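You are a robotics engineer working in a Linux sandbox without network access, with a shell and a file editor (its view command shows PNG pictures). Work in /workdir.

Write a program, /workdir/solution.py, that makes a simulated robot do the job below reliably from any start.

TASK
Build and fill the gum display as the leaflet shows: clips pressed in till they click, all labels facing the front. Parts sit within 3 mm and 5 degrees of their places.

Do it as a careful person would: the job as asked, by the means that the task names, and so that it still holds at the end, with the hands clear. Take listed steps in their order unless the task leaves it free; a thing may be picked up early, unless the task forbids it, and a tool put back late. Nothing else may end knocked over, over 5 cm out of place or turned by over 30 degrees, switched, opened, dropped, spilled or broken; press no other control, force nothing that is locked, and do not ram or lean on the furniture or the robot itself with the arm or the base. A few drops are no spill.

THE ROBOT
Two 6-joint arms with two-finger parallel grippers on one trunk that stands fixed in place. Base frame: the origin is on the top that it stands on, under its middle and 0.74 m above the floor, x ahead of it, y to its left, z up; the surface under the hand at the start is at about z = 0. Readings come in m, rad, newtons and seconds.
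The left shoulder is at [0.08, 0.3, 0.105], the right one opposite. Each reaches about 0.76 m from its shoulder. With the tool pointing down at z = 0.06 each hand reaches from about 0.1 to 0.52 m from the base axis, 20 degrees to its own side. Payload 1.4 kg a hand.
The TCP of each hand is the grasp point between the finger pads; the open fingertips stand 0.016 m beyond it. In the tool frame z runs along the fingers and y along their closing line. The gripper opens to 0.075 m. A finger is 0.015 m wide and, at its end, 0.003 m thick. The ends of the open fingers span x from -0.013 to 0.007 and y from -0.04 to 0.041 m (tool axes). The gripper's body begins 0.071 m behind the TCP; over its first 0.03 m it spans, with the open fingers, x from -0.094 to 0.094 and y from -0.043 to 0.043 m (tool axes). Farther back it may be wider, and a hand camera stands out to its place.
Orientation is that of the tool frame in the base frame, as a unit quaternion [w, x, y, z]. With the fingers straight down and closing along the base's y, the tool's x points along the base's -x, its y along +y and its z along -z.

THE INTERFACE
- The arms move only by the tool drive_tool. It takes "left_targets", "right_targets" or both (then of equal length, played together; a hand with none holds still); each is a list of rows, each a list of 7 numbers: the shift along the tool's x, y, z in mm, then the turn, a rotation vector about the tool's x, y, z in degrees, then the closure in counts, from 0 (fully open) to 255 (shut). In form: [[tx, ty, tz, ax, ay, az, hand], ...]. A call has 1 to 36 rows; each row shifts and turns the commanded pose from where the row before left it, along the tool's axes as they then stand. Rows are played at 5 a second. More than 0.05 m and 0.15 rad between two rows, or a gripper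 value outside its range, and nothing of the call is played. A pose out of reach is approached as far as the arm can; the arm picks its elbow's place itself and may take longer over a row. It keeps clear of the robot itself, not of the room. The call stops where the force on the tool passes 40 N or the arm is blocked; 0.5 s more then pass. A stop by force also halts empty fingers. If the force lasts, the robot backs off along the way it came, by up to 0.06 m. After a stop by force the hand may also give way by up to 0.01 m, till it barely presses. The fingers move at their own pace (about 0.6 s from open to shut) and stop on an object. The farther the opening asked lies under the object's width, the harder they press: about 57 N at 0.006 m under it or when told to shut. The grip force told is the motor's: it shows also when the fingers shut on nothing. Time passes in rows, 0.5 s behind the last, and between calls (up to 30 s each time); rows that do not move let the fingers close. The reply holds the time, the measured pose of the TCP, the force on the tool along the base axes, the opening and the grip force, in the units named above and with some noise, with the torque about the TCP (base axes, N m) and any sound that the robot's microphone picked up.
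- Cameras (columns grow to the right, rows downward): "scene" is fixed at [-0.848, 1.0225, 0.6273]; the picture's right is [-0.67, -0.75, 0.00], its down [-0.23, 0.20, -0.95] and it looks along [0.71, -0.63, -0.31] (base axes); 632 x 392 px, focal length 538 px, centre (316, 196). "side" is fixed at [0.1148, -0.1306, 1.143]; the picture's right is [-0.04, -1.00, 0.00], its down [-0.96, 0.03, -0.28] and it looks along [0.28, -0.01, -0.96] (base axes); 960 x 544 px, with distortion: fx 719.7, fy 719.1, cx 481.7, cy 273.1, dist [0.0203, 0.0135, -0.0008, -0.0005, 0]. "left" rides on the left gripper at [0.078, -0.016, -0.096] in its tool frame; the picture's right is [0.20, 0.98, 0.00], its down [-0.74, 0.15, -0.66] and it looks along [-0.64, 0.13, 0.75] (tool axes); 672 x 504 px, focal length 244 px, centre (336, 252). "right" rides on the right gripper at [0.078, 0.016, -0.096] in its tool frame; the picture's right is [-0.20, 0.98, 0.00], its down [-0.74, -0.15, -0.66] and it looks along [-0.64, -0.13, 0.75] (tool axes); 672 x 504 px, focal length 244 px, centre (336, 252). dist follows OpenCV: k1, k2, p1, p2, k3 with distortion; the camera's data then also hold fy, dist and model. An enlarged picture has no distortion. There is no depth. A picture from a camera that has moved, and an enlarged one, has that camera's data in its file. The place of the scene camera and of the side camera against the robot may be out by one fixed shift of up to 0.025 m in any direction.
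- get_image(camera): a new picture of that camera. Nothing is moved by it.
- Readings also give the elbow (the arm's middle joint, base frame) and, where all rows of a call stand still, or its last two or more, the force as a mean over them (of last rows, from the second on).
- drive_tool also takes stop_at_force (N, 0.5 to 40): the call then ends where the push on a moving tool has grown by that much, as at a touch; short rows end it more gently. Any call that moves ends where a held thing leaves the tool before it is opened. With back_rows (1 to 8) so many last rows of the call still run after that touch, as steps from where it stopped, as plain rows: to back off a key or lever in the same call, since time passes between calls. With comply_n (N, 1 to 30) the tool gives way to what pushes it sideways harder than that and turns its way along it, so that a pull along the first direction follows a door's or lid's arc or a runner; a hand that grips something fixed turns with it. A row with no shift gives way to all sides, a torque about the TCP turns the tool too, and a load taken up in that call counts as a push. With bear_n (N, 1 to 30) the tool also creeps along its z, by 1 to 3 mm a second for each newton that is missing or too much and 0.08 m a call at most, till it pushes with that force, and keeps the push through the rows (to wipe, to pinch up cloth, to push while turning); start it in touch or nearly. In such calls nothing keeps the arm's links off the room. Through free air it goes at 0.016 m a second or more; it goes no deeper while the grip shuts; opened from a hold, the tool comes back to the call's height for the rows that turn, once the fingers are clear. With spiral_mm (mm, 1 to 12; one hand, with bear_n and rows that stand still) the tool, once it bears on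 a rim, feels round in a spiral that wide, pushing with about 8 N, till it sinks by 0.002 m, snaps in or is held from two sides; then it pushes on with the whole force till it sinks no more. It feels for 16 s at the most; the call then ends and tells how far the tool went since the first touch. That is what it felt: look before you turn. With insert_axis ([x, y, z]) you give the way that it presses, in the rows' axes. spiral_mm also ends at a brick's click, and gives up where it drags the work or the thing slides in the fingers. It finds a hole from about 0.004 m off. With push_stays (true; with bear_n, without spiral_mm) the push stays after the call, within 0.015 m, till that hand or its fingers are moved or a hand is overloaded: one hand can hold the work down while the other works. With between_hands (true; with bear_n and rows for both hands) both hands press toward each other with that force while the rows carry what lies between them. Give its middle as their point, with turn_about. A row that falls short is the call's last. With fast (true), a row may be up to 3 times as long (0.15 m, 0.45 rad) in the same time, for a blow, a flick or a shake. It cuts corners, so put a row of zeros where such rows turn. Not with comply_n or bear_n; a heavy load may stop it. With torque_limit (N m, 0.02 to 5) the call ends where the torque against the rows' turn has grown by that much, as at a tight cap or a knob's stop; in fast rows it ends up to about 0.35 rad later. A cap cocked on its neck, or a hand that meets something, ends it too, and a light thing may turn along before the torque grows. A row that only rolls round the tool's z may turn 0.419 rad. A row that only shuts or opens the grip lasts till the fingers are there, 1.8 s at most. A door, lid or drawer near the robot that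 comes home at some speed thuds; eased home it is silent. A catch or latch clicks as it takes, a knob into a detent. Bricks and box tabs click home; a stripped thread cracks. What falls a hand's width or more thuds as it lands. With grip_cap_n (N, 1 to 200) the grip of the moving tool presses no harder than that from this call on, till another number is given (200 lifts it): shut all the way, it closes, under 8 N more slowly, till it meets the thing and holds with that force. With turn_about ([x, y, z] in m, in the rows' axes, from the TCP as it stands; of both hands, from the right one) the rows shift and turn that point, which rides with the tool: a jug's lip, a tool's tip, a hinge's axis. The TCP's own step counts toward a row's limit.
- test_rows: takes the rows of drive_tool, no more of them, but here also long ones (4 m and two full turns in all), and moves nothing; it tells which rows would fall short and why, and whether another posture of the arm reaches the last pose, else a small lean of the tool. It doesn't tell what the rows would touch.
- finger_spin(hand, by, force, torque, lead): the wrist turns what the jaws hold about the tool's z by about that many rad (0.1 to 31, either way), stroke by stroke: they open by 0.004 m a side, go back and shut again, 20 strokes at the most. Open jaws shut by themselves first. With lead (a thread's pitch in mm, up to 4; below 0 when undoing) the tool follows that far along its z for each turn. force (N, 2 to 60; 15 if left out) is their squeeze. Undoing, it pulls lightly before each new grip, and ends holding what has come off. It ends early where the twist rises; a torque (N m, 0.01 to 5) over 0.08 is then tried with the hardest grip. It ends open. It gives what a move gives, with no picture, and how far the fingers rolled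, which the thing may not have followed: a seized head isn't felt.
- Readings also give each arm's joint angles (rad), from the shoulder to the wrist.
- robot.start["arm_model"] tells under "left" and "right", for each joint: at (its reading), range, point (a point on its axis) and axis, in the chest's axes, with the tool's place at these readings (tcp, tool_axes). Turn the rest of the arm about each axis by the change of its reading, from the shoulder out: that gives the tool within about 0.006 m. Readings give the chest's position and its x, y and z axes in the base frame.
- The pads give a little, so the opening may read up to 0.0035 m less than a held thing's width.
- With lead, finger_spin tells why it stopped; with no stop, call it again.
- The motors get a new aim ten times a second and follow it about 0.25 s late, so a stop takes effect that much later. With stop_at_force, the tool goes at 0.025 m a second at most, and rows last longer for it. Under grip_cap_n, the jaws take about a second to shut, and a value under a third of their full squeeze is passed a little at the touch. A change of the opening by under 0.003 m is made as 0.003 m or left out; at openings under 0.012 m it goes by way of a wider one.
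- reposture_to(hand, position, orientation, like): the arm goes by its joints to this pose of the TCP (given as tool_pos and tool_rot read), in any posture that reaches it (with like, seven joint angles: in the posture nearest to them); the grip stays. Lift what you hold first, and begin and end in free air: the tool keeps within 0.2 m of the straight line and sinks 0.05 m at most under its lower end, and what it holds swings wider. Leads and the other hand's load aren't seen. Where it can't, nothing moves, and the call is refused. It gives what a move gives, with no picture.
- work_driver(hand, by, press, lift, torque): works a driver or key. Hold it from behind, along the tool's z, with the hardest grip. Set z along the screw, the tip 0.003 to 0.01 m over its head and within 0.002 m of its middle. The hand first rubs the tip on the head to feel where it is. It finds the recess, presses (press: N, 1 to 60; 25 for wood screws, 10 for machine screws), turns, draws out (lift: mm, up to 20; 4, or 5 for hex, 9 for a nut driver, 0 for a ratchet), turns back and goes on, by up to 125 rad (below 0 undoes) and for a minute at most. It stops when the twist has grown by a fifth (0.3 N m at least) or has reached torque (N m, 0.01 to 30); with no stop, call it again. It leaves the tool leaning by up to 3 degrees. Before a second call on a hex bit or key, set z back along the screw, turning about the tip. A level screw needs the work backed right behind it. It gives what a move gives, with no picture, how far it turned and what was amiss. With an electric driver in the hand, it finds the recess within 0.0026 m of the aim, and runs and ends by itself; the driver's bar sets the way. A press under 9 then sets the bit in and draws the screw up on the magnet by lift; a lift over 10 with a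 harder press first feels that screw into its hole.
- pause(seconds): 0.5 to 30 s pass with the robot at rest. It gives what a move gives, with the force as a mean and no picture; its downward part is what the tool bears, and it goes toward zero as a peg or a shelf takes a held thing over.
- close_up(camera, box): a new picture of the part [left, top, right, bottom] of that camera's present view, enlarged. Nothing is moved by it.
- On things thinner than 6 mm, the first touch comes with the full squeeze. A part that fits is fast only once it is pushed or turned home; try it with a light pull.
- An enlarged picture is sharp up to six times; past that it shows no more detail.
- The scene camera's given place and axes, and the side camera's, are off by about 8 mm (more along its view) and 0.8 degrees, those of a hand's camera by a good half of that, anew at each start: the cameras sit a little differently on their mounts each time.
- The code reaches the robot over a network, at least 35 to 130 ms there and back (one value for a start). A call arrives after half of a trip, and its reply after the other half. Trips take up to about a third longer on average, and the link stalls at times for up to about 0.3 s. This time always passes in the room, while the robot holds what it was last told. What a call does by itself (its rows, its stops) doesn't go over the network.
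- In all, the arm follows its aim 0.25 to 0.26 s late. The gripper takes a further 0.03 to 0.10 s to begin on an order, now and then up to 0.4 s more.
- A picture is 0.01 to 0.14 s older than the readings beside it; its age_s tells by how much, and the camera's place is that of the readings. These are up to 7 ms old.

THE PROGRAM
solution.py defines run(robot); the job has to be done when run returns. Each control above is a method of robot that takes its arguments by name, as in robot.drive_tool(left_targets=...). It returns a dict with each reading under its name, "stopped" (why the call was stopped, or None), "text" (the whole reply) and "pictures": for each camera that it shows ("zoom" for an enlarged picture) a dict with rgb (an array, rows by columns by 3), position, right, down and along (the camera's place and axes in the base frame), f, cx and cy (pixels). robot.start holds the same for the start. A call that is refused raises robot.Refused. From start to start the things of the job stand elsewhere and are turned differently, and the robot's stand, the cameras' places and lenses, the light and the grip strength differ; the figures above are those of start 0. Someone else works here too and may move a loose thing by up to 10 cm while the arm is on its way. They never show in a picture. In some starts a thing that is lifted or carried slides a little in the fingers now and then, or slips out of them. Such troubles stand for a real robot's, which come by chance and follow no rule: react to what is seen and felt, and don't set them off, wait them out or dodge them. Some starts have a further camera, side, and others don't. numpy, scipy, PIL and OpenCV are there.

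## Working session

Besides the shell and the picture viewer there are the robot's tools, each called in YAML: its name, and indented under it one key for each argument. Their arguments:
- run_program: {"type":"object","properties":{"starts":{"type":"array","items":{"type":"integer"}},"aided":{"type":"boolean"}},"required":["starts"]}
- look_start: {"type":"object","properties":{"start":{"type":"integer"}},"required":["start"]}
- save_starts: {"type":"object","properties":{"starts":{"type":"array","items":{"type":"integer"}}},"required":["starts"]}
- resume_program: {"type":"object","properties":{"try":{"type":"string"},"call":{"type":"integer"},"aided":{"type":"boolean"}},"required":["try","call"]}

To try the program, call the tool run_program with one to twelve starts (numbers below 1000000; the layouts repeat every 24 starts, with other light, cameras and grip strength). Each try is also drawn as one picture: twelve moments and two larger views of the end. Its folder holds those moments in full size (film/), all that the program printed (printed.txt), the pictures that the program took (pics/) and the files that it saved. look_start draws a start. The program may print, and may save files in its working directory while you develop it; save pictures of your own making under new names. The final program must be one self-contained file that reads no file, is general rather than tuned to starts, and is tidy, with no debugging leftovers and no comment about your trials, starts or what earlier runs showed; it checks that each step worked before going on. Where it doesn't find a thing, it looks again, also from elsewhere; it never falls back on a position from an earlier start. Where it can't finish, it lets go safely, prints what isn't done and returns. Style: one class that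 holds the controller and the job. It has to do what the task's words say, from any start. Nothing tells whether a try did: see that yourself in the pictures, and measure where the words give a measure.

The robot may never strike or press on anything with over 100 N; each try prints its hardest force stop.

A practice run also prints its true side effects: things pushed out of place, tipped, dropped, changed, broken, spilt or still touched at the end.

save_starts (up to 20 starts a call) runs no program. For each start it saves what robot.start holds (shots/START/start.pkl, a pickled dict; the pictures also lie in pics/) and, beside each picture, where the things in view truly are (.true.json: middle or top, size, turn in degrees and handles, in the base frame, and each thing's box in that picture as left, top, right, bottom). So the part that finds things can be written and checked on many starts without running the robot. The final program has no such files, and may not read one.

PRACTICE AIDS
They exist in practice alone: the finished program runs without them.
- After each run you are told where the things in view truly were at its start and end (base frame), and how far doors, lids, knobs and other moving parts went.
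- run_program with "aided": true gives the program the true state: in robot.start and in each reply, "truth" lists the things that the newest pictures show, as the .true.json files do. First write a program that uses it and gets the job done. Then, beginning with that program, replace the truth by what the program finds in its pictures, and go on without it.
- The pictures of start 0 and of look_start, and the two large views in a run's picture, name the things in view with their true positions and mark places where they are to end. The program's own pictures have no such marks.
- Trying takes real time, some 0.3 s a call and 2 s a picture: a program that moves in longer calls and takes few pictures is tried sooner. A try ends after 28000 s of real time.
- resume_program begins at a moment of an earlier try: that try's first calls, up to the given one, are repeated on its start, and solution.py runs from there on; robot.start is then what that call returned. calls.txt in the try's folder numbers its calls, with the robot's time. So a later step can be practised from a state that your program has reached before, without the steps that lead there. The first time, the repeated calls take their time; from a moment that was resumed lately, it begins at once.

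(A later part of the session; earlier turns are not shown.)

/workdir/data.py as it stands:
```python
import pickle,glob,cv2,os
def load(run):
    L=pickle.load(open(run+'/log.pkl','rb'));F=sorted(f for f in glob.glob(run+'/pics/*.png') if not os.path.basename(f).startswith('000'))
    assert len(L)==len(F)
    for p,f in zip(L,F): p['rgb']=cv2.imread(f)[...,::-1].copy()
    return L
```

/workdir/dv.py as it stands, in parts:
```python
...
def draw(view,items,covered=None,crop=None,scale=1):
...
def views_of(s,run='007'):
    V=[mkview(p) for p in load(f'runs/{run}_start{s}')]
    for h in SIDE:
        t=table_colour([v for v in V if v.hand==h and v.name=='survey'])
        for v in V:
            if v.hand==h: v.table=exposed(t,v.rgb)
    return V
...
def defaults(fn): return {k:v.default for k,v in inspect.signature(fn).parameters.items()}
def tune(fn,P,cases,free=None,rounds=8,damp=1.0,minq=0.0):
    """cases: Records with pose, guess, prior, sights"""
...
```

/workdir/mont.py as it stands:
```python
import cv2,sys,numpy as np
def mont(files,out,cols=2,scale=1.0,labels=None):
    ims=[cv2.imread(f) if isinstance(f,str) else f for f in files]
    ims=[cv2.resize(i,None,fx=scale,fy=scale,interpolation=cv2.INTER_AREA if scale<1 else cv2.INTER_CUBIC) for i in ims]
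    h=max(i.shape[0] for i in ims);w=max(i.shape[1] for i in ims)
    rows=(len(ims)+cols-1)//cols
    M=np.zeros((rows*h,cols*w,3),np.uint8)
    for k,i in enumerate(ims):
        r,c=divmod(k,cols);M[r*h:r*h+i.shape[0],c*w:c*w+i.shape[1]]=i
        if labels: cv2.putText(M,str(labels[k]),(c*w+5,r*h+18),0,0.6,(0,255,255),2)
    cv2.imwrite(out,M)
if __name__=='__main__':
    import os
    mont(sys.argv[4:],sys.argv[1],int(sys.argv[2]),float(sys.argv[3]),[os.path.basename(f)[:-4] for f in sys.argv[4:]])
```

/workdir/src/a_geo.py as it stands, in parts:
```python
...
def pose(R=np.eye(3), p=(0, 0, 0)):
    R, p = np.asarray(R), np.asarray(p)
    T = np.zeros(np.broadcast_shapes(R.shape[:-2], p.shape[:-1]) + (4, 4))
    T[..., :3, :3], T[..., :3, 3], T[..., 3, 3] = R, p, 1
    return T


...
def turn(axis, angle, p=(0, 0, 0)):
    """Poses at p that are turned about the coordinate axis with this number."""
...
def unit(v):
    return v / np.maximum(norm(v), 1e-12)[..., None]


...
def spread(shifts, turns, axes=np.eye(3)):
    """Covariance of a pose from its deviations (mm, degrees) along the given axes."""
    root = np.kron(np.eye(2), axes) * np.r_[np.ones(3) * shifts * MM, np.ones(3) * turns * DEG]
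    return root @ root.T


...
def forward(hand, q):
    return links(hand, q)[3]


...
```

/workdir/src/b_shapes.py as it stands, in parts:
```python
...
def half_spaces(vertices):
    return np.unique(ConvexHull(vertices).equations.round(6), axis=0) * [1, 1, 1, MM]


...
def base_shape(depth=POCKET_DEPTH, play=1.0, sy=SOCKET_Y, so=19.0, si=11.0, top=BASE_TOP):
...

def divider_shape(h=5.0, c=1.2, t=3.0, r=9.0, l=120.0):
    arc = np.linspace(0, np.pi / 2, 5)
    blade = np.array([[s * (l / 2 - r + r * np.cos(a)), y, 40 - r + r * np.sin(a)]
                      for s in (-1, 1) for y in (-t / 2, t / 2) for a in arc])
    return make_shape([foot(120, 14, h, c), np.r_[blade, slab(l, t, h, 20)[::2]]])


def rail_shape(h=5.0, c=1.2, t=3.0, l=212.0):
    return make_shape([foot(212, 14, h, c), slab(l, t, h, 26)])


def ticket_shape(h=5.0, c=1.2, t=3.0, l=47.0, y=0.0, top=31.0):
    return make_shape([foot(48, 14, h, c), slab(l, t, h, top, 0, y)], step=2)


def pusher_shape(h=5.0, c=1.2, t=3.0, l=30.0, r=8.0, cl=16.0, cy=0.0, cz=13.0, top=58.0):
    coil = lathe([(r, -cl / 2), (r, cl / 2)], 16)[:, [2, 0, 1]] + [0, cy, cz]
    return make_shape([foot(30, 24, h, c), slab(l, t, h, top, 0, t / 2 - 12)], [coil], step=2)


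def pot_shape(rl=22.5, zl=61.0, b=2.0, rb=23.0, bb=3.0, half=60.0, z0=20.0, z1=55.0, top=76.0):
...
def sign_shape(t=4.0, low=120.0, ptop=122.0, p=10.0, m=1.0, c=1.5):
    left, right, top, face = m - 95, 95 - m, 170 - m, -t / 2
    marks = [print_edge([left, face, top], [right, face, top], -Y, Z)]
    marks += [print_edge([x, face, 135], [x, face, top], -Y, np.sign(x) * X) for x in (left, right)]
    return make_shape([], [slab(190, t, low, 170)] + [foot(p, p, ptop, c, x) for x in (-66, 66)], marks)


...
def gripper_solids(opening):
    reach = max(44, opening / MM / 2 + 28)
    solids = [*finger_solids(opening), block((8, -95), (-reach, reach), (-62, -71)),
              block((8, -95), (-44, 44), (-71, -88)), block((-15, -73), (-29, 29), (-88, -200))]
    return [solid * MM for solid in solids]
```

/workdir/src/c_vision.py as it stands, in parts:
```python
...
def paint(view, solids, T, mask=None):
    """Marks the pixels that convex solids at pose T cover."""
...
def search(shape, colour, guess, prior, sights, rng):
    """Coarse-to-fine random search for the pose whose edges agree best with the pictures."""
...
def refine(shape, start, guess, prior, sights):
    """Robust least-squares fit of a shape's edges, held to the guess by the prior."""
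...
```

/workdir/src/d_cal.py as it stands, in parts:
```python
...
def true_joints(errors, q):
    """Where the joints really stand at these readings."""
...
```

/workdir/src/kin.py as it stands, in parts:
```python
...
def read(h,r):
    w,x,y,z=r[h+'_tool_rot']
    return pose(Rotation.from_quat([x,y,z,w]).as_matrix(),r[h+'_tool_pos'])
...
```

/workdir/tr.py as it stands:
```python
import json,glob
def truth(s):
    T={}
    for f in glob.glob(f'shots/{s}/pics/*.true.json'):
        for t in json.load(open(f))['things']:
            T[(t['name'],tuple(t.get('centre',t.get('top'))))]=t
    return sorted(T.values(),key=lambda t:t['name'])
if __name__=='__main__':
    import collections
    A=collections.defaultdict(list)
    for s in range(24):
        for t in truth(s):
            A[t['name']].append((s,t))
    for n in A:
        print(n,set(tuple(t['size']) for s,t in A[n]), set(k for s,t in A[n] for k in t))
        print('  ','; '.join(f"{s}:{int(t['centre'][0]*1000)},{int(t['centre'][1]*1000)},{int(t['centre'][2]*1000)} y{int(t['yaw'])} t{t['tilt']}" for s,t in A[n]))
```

```bash
cd /workdir && cat >> src/b_shapes.py <<'E'
def rest_poses(shape):
    """The ways in which a shape can lie on the table, with its centre over the origin."""
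    weight = np.average([solid.mean(0) for solid in shape.solids], 0, [ConvexHull(s).volume for s in shape.solids])
    planes, poses = half_spaces(shape.corners / MM), []
    for plane in planes:
        normal = plane[:3]
        beneath = weight - normal * (normal @ weight + plane[3])
        along = unit(X - normal * normal[0]) if abs(normal[0]) < 0.9 else Z
        R = np.array([along, np.cross(along, normal), -normal])
        ring = beneath + 2.5 * MM * np.r_[R[:2], -R[:2]]
        if (ring @ planes[:, :3].T + planes[:, 3]).max() < 1e-6:
            poses.append(pose(R, [*-(R @ shape.centre)[:2], -plane[3]]))
    return poses


E
cat > t2.py <<'E'
from dv import *
rng=np.random.default_rng(0)
A=pickle.load(open('arms.pkl','rb'))
SH={'divider':divider_shape(),'rail':rail_shape(),'ticket':ticket_shape(),'pusher':pusher_shape(),'pot':pot_shape(),'sign':sign_shape(),'base':base_shape()}
for k in ('divider','rail','ticket','pusher','pot'): print(k,[(-T[2,:3]).round(2).tolist() for T in rest_poses(SH[k])])
COL={'divider':'white','rail':'teal','pusher':'black','sign':'teal','base':'grey'}
C={k:[] for k in SH}
for s in range(12):
    V=views_of(s);arms,B=A[s]
    for v in V:
        if v.name=='survey': continue
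        a=arms[v.hand];T=forward(v.hand,true_joints(a.errors,v.q));v.pose=T@a.mount
        cov=cv2.dilate(paint(v,gripper_solids(v.opening),T),np.ones((15,15),np.uint8))
        t=v.thing;k=t['name'].split()[-1];col=COL.get(k,t['name'].split()[0]);sh=SH[k];p=[*t['centre'][:2],0];y=t['yaw']*DEG
        if k in('pot','base'): H=[turn(2,y,p)]
        elif k=='sign': H=[turn(2,y,p+.004*Z)]
        else:
            H=[turn(2,y+j*np.pi/2,p)@R for R in rest_poses(sh) if abs(np.arccos(R[2,2])/DEG-t['tilt'])<6 and R[2,1]>-.01 and abs(R[2,0])<.5 for j in range(4)]
        pr=spread([7,7,4],[1,1,3 if k!='pot' else 8]);rs=[]
        for g in H:
            r=refine(sh,search(sh,col,g,pr,[(v,cov)],rng),g,pr,[(v,cov)]);r.guess=g;rs.append(r)
        r=max(rs,key=lambda r:r.quality)
        v.maps={};v.tones=None;v.rgb=v.rgb.astype(np.uint8)
        C[k].append(Record(pose=r.pose,guess=r.guess,prior=pr,sights=[(v,cov)],q=r.quality,s=s,col=col))
for k in C: print(k,np.sort([c.q for c in C[k]]));pickle.dump(C[k],open(f'cases_{k}.pkl','wb'))
E
time python t2.py
cat >> dv.py <<'E'
def cases(k):
    C=pickle.load(open(f'cases_{k}.pkl','rb'))
    for c in C:
        for v,_ in c.sights: v.rgb=v.rgb.astype(np.float32)
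    return C
def show(C,sh,n=8,crop=400,cols=4,out='v/a.png'):
    mont([draw(c.sights[0][0],[(sh,c.pose)],c.sights[0][1],crop=crop) for c in C[:n]],out,cols,labels=['%d %.2f'%(c.s,c.q) for c in C[:n]])
E
```

```text
divider [[-1.0, -0.0, -0.0], [0.0, -0.99, 0.16], [-0.0, -0.0, -1.0], [0.0, 0.99, 0.16], [1.0, 0.0, 0.0]]
rail [[-1.0, -0.0, -0.0], [0.0, -0.97, 0.25], [-0.0, -0.0, -1.0], [-0.0, 0.97, 0.25], [1.0, -0.0, -0.0]]
ticket [[0.0, -0.98, 0.21], [-0.0, -0.0, -1.0], [-0.0, 0.98, 0.21]]
pusher [[-1.0, -0.0, -0.0], [0.0, -1.0, 0.0], [-0.0, -0.0, -1.0], [-0.0, 0.93, 0.37], [1.0, -0.0, -0.0]]
pot [[-0.0, 0.0, -1.0], [-0.0, -0.0, 1.0]]
divider [0.47 0.65 0.66 0.67 0.69 0.69 0.7  0.72 0.73 0.74 0.74 0.75 0.75 0.75 0.76 0.76 0.77 0.77 0.78 0.79 0.79 0.8  0.8  0.81 0.81 0.82 0.82 0.82 0.83 0.83 0.83 0.83 0.84 0.84 0.85 0.85 0.85 0.85 0.86
 0.86 0.86 0.86 0.86 0.86 0.87 0.87 0.87 0.87 0.87 0.87 0.88 0.88 0.88 0.88 0.88 0.88 0.88 0.88 0.88 0.88 0.88 0.89 0.89 0.89 0.89 0.89 0.9  0.91 0.91 0.91 0.92 0.92 0.94 0.95 0.96]
rail [0.62 0.7  0.71 0.73 0.74 0.75 0.75 0.76 0.77 0.78 0.78 0.79 0.8  0.81 0.82 0.82 0.83 0.85 0.9  0.9  0.96]
ticket [0.46 0.66 0.75 0.76 0.79 0.8  0.8  0.82 0.87]
pusher [0.66 0.67 0.69 0.7  0.7  0.71 0.71 0.71 0.71 0.72 0.72 0.73 0.74 0.74 0.74 0.75 0.75 0.75 0.76 0.77 0.77 0.77 0.77 0.78 0.78 0.79 0.79 0.79 0.79 0.79 0.8  0.8  0.8  0.81 0.82 0.83]
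pot [0.28 0.41 0.55 0.56 0.63 0.65 0.65 0.66 0.67 0.67 0.68 0.69 0.69 0.71 0.71 0.72 0.72 0.72 0.72 0.72 0.73 0.73 0.73 0.73 0.74 0.74 0.74 0.75 0.75 0.75 0.75 0.75 0.75 0.75 0.76 0.76 0.76 0.76 0.77
 0.77 0.77 0.78 0.78 0.78 0.79 0.79 0.79 0.79 0.79 0.79 0.79 0.8  0.8  0.8  0.81 0.81 0.81 0.82 0.82 0.82 0.84 0.84 0.85 0.85 0.88]
sign [0.51 0.53 0.58 0.58 0.58 0.59 0.6  0.61 0.62 0.62 0.63 0.64 0.66 0.71 0.73 0.78]
base [0.37 0.38 0.42 0.43 0.44 0.45 0.48 0.48 0.5  0.51 0.52 0.53 0.53 0.54 0.54 0.59 0.82 0.86 0.86 0.9 ]
real	1m11.360s
user	1m8.654s
sys	0m2.499s
```

```bash
cd /workdir && cat > t2.py <<'E'
from dv import *
ims=[]
for k in ('divider','rail','ticket','pusher','pot','sign','base'):
    C=cases(k);fn=globals()[k+'_shape'];print(k)
    P=tune(fn,defaults(fn),C,rounds=10,minq=.6 if k!='sign' else .5);sh=fn(**P);C.sort(key=lambda c:c.q)
    for c in (C[0],C[len(C)//2]): ims.append(draw(c.sights[0][0],[(sh,c.pose)],c.sights[0][1],crop=400))
mont(ims,'v/a.png',4)
E
time python t2.py
```

```text
divider
q 0.826 h=4.93 c=1.13 t=2.54 r=7.85 l=119.99
q 0.843 h=4.93 c=1.22 t=2.62 r=7.73 l=119.95
q 0.846 h=4.88 c=1.22 t=2.64 r=7.73 l=119.92
q 0.845 h=4.88 c=1.22 t=2.64 r=7.73 l=119.92
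sd [0.01 0.01 0.03 0.06 0.04]
rail
q 0.789 h=4.90 c=0.82 t=2.38 l=212.03
q 0.824 h=4.82 c=1.31 t=2.53 l=211.81
q 0.802 h=4.64 c=1.32 t=2.54 l=211.76
q 0.801 h=4.63 c=1.32 t=2.54 l=211.77
sd [0.02 0.02 0.03 0.12]
ticket
q 0.746 h=4.84 c=1.07 t=3.49 l=47.70 y=0.67 top=30.85
q 0.802 h=4.87 c=1.11 t=3.40 l=47.71 y=0.99 top=30.80
q 0.821 h=4.73 c=1.20 t=3.46 l=47.64 y=0.94 top=30.87
q 0.821 h=4.72 c=1.20 t=3.46 l=47.63 y=0.96 top=30.86
sd [0.03 0.03 0.1  0.08 0.09 0.07]
pusher
q 0.753 h=4.87 c=1.09 t=2.36 l=29.56 r=7.99 cl=14.27 cy=-0.02 cz=12.91 top=57.76
q 0.871 h=4.87 c=1.17 t=2.33 l=29.63 r=8.08 cl=14.20 cy=-0.08 cz=12.98 top=57.97
q 0.876 h=4.80 c=1.19 t=2.35 l=29.61 r=8.08 cl=14.19 cy=-0.12 cz=12.99 top=57.95
q 0.876 h=4.80 c=1.19 t=2.35 l=29.61 r=8.08 cl=14.18 cy=-0.12 cz=12.99 top=57.95
sd [0.02 0.02 0.03 0.03 0.02 0.03 0.03 0.02 0.06]
pot
q 0.739 rl=22.49 zl=59.05 b=2.16 rb=23.16 bb=3.60 half=59.96 z0=20.22 z1=53.48 top=75.14
q 0.796 rl=22.46 zl=56.53 b=0.75 rb=23.23 bb=2.19 half=59.85 z0=20.20 z1=52.25 top=72.92
q 0.799 rl=22.47 zl=56.43 b=0.66 rb=23.27 bb=2.06 half=59.85 z0=19.77 z1=52.21 top=72.74
q 0.799 rl=22.47 zl=56.43 b=0.65 rb=23.27 bb=2.04 half=59.85 z0=19.67 z1=52.21 top=72.72
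sd [0.03 0.24 0.29 0.03 0.35 0.06 0.26 0.24 0.28]
sign
q 0.624 t=3.75 low=120.54 ptop=121.95 p=10.03 m=-0.19 c=1.65
q 0.719 t=3.79 low=121.24 ptop=121.81 p=10.05 m=0.06 c=-0.01
q 0.707 t=3.79 low=120.89 ptop=121.15 p=9.92 m=0.06 c=-0.21
q 0.723 t=3.79 low=120.78 ptop=121.03 p=9.98 m=0.07 c=-0.09
sd [0.02 0.09 0.18 0.05 0.02 0.05]
base
q 0.558 depth=5.29 play=1.38 sy=92.13 so=18.67 si=10.95 top=13.66
q 0.584 depth=4.83 play=1.21 sy=92.12 so=18.71 si=10.91 top=13.57
q 0.584 depth=4.83 play=1.21 sy=92.12 so=18.71 si=10.90 top=13.60
q 0.584 depth=4.83 play=1.21 sy=92.12 so=18.71 si=10.90 top=13.60
sd [0.07 0.03 0.06 0.06 0.13 0.13]
real	0m38.743s
user	0m37.526s
sys	0m0.700s
```

View /workdir/v/a.png

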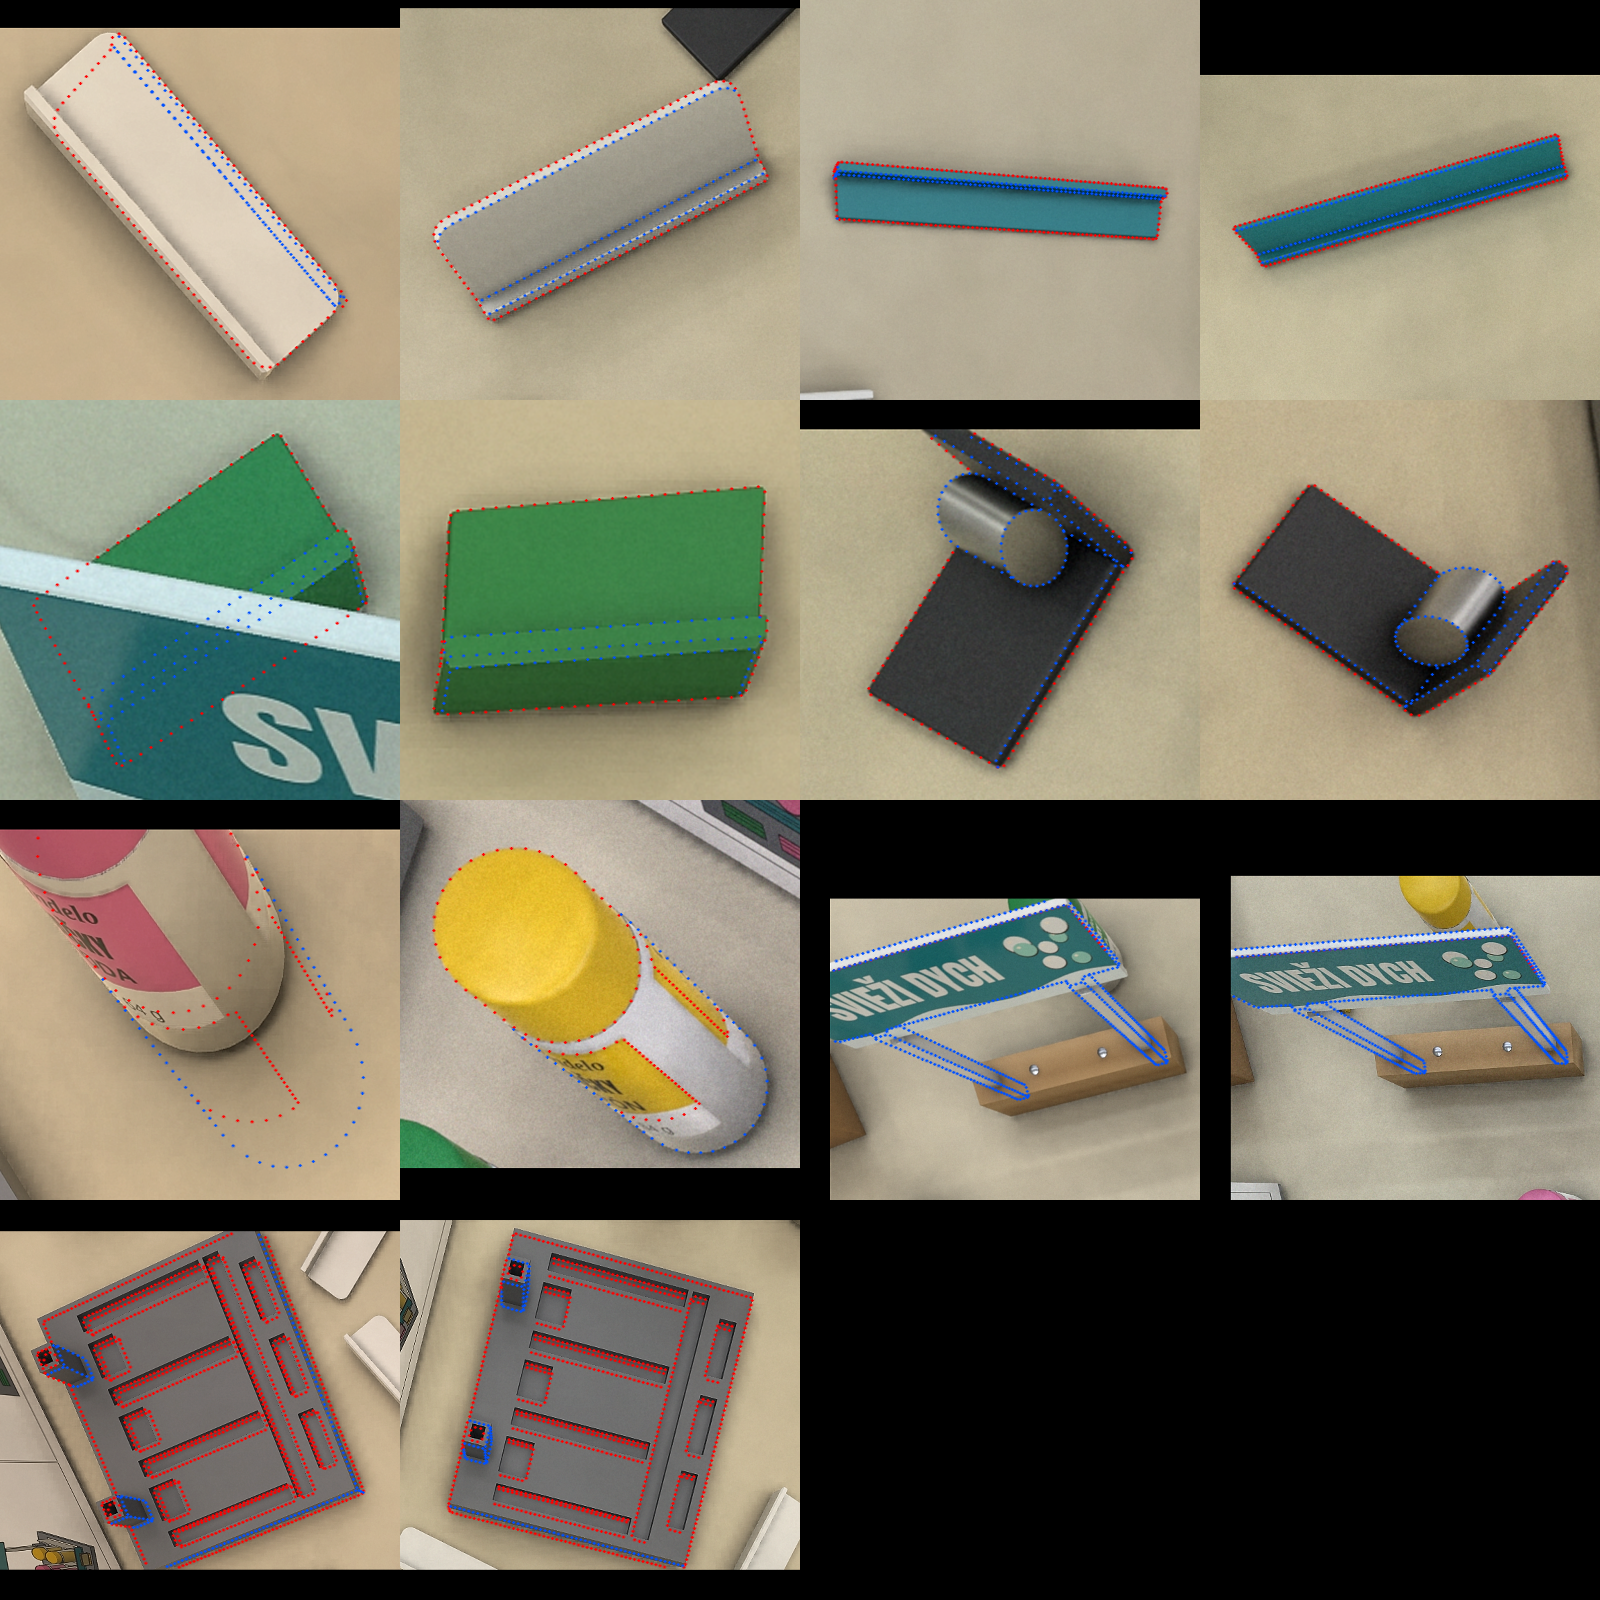

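```bash
cd /workdir && python - <<'E'
s=open('src/b_shapes.py').read()
s=s.replace("divider_shape(h=5.0, c=1.2, t=3.0, r=9.0, l=120.0)","divider_shape(h=4.8, c=1.2, t=2.6, r=7.8, l=120.0)")
s=s.replace("rail_shape(h=5.0, c=1.2, t=3.0, l=212.0)","rail_shape(h=4.8, c=1.2, t=2.5, l=212.0)")
s=s.replace("ticket_shape(h=5.0, c=1.2, t=3.0, l=47.0, y=0.0, top=31.0)","ticket_shape(h=4.8, c=1.2, t=3.4, l=47.7, y=0.9, top=31.0)")
s=s.replace("pusher_shape(h=5.0, c=1.2, t=3.0, l=30.0, r=8.0, cl=16.0, cy=0.0, cz=13.0, top=58.0)","pusher_shape(h=4.8, c=1.2, t=2.4, l=29.7, r=8.0, cl=14.0, cy=0.0, cz=13.0, top=58.0)")
open('src/b_shapes.py','w').write(s)
E
cat > t2.py <<'E'
from dv import *
rng=np.random.default_rng(0)
C=cases('base');sh=base_shape()
for c in C:
    r=refine(sh,search(sh,'dark',c.guess,c.prior,c.sights,rng),c.guess,c.prior,c.sights);c.pose=r.pose;c.q=r.quality
print(np.sort([c.q for c in C]))
P=tune(base_shape,defaults(base_shape),C,rounds=10,minq=.7);C.sort(key=lambda c:c.q);print([gap(c.pose,c.guess)*U for c in C[:4]])
show([C[0],C[10]],base_shape(**P),crop=800,cols=2)
E
time python t2.py
```

```text
[0.82 0.82 0.83 0.83 0.83 0.83 0.84 0.84 0.84 0.85 0.85 0.86 0.86 0.86 0.86 0.87 0.9  0.9  0.91 0.93]
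q 0.857 depth=4.73 play=1.14 sy=92.14 so=18.69 si=10.83 top=13.64
q 0.869 depth=4.67 play=1.09 sy=92.11 so=18.71 si=10.87 top=13.77
q 0.869 depth=4.67 play=1.09 sy=92.11 so=18.72 si=10.85 top=13.82
q 0.869 depth=4.67 play=1.09 sy=92.11 so=18.72 si=10.85 top=13.82
sd [0.02 0.01 0.03 0.03 0.07 0.03]
[array([-3.68,  0.51,  1.17, -0.05, -0.08, -0.05]), array([-1.08,  0.38, -9.59,  0.88,  0.99, -0.42]), array([ 3.11,  1.78, -0.55,  0.02,  0.35, -0.19]), array([-6.14, -6.49,  1.73, -0.48,  0.22, -1.03])]
real	0m9.877s
user	0m9.473s
sys	0m0.335s
```

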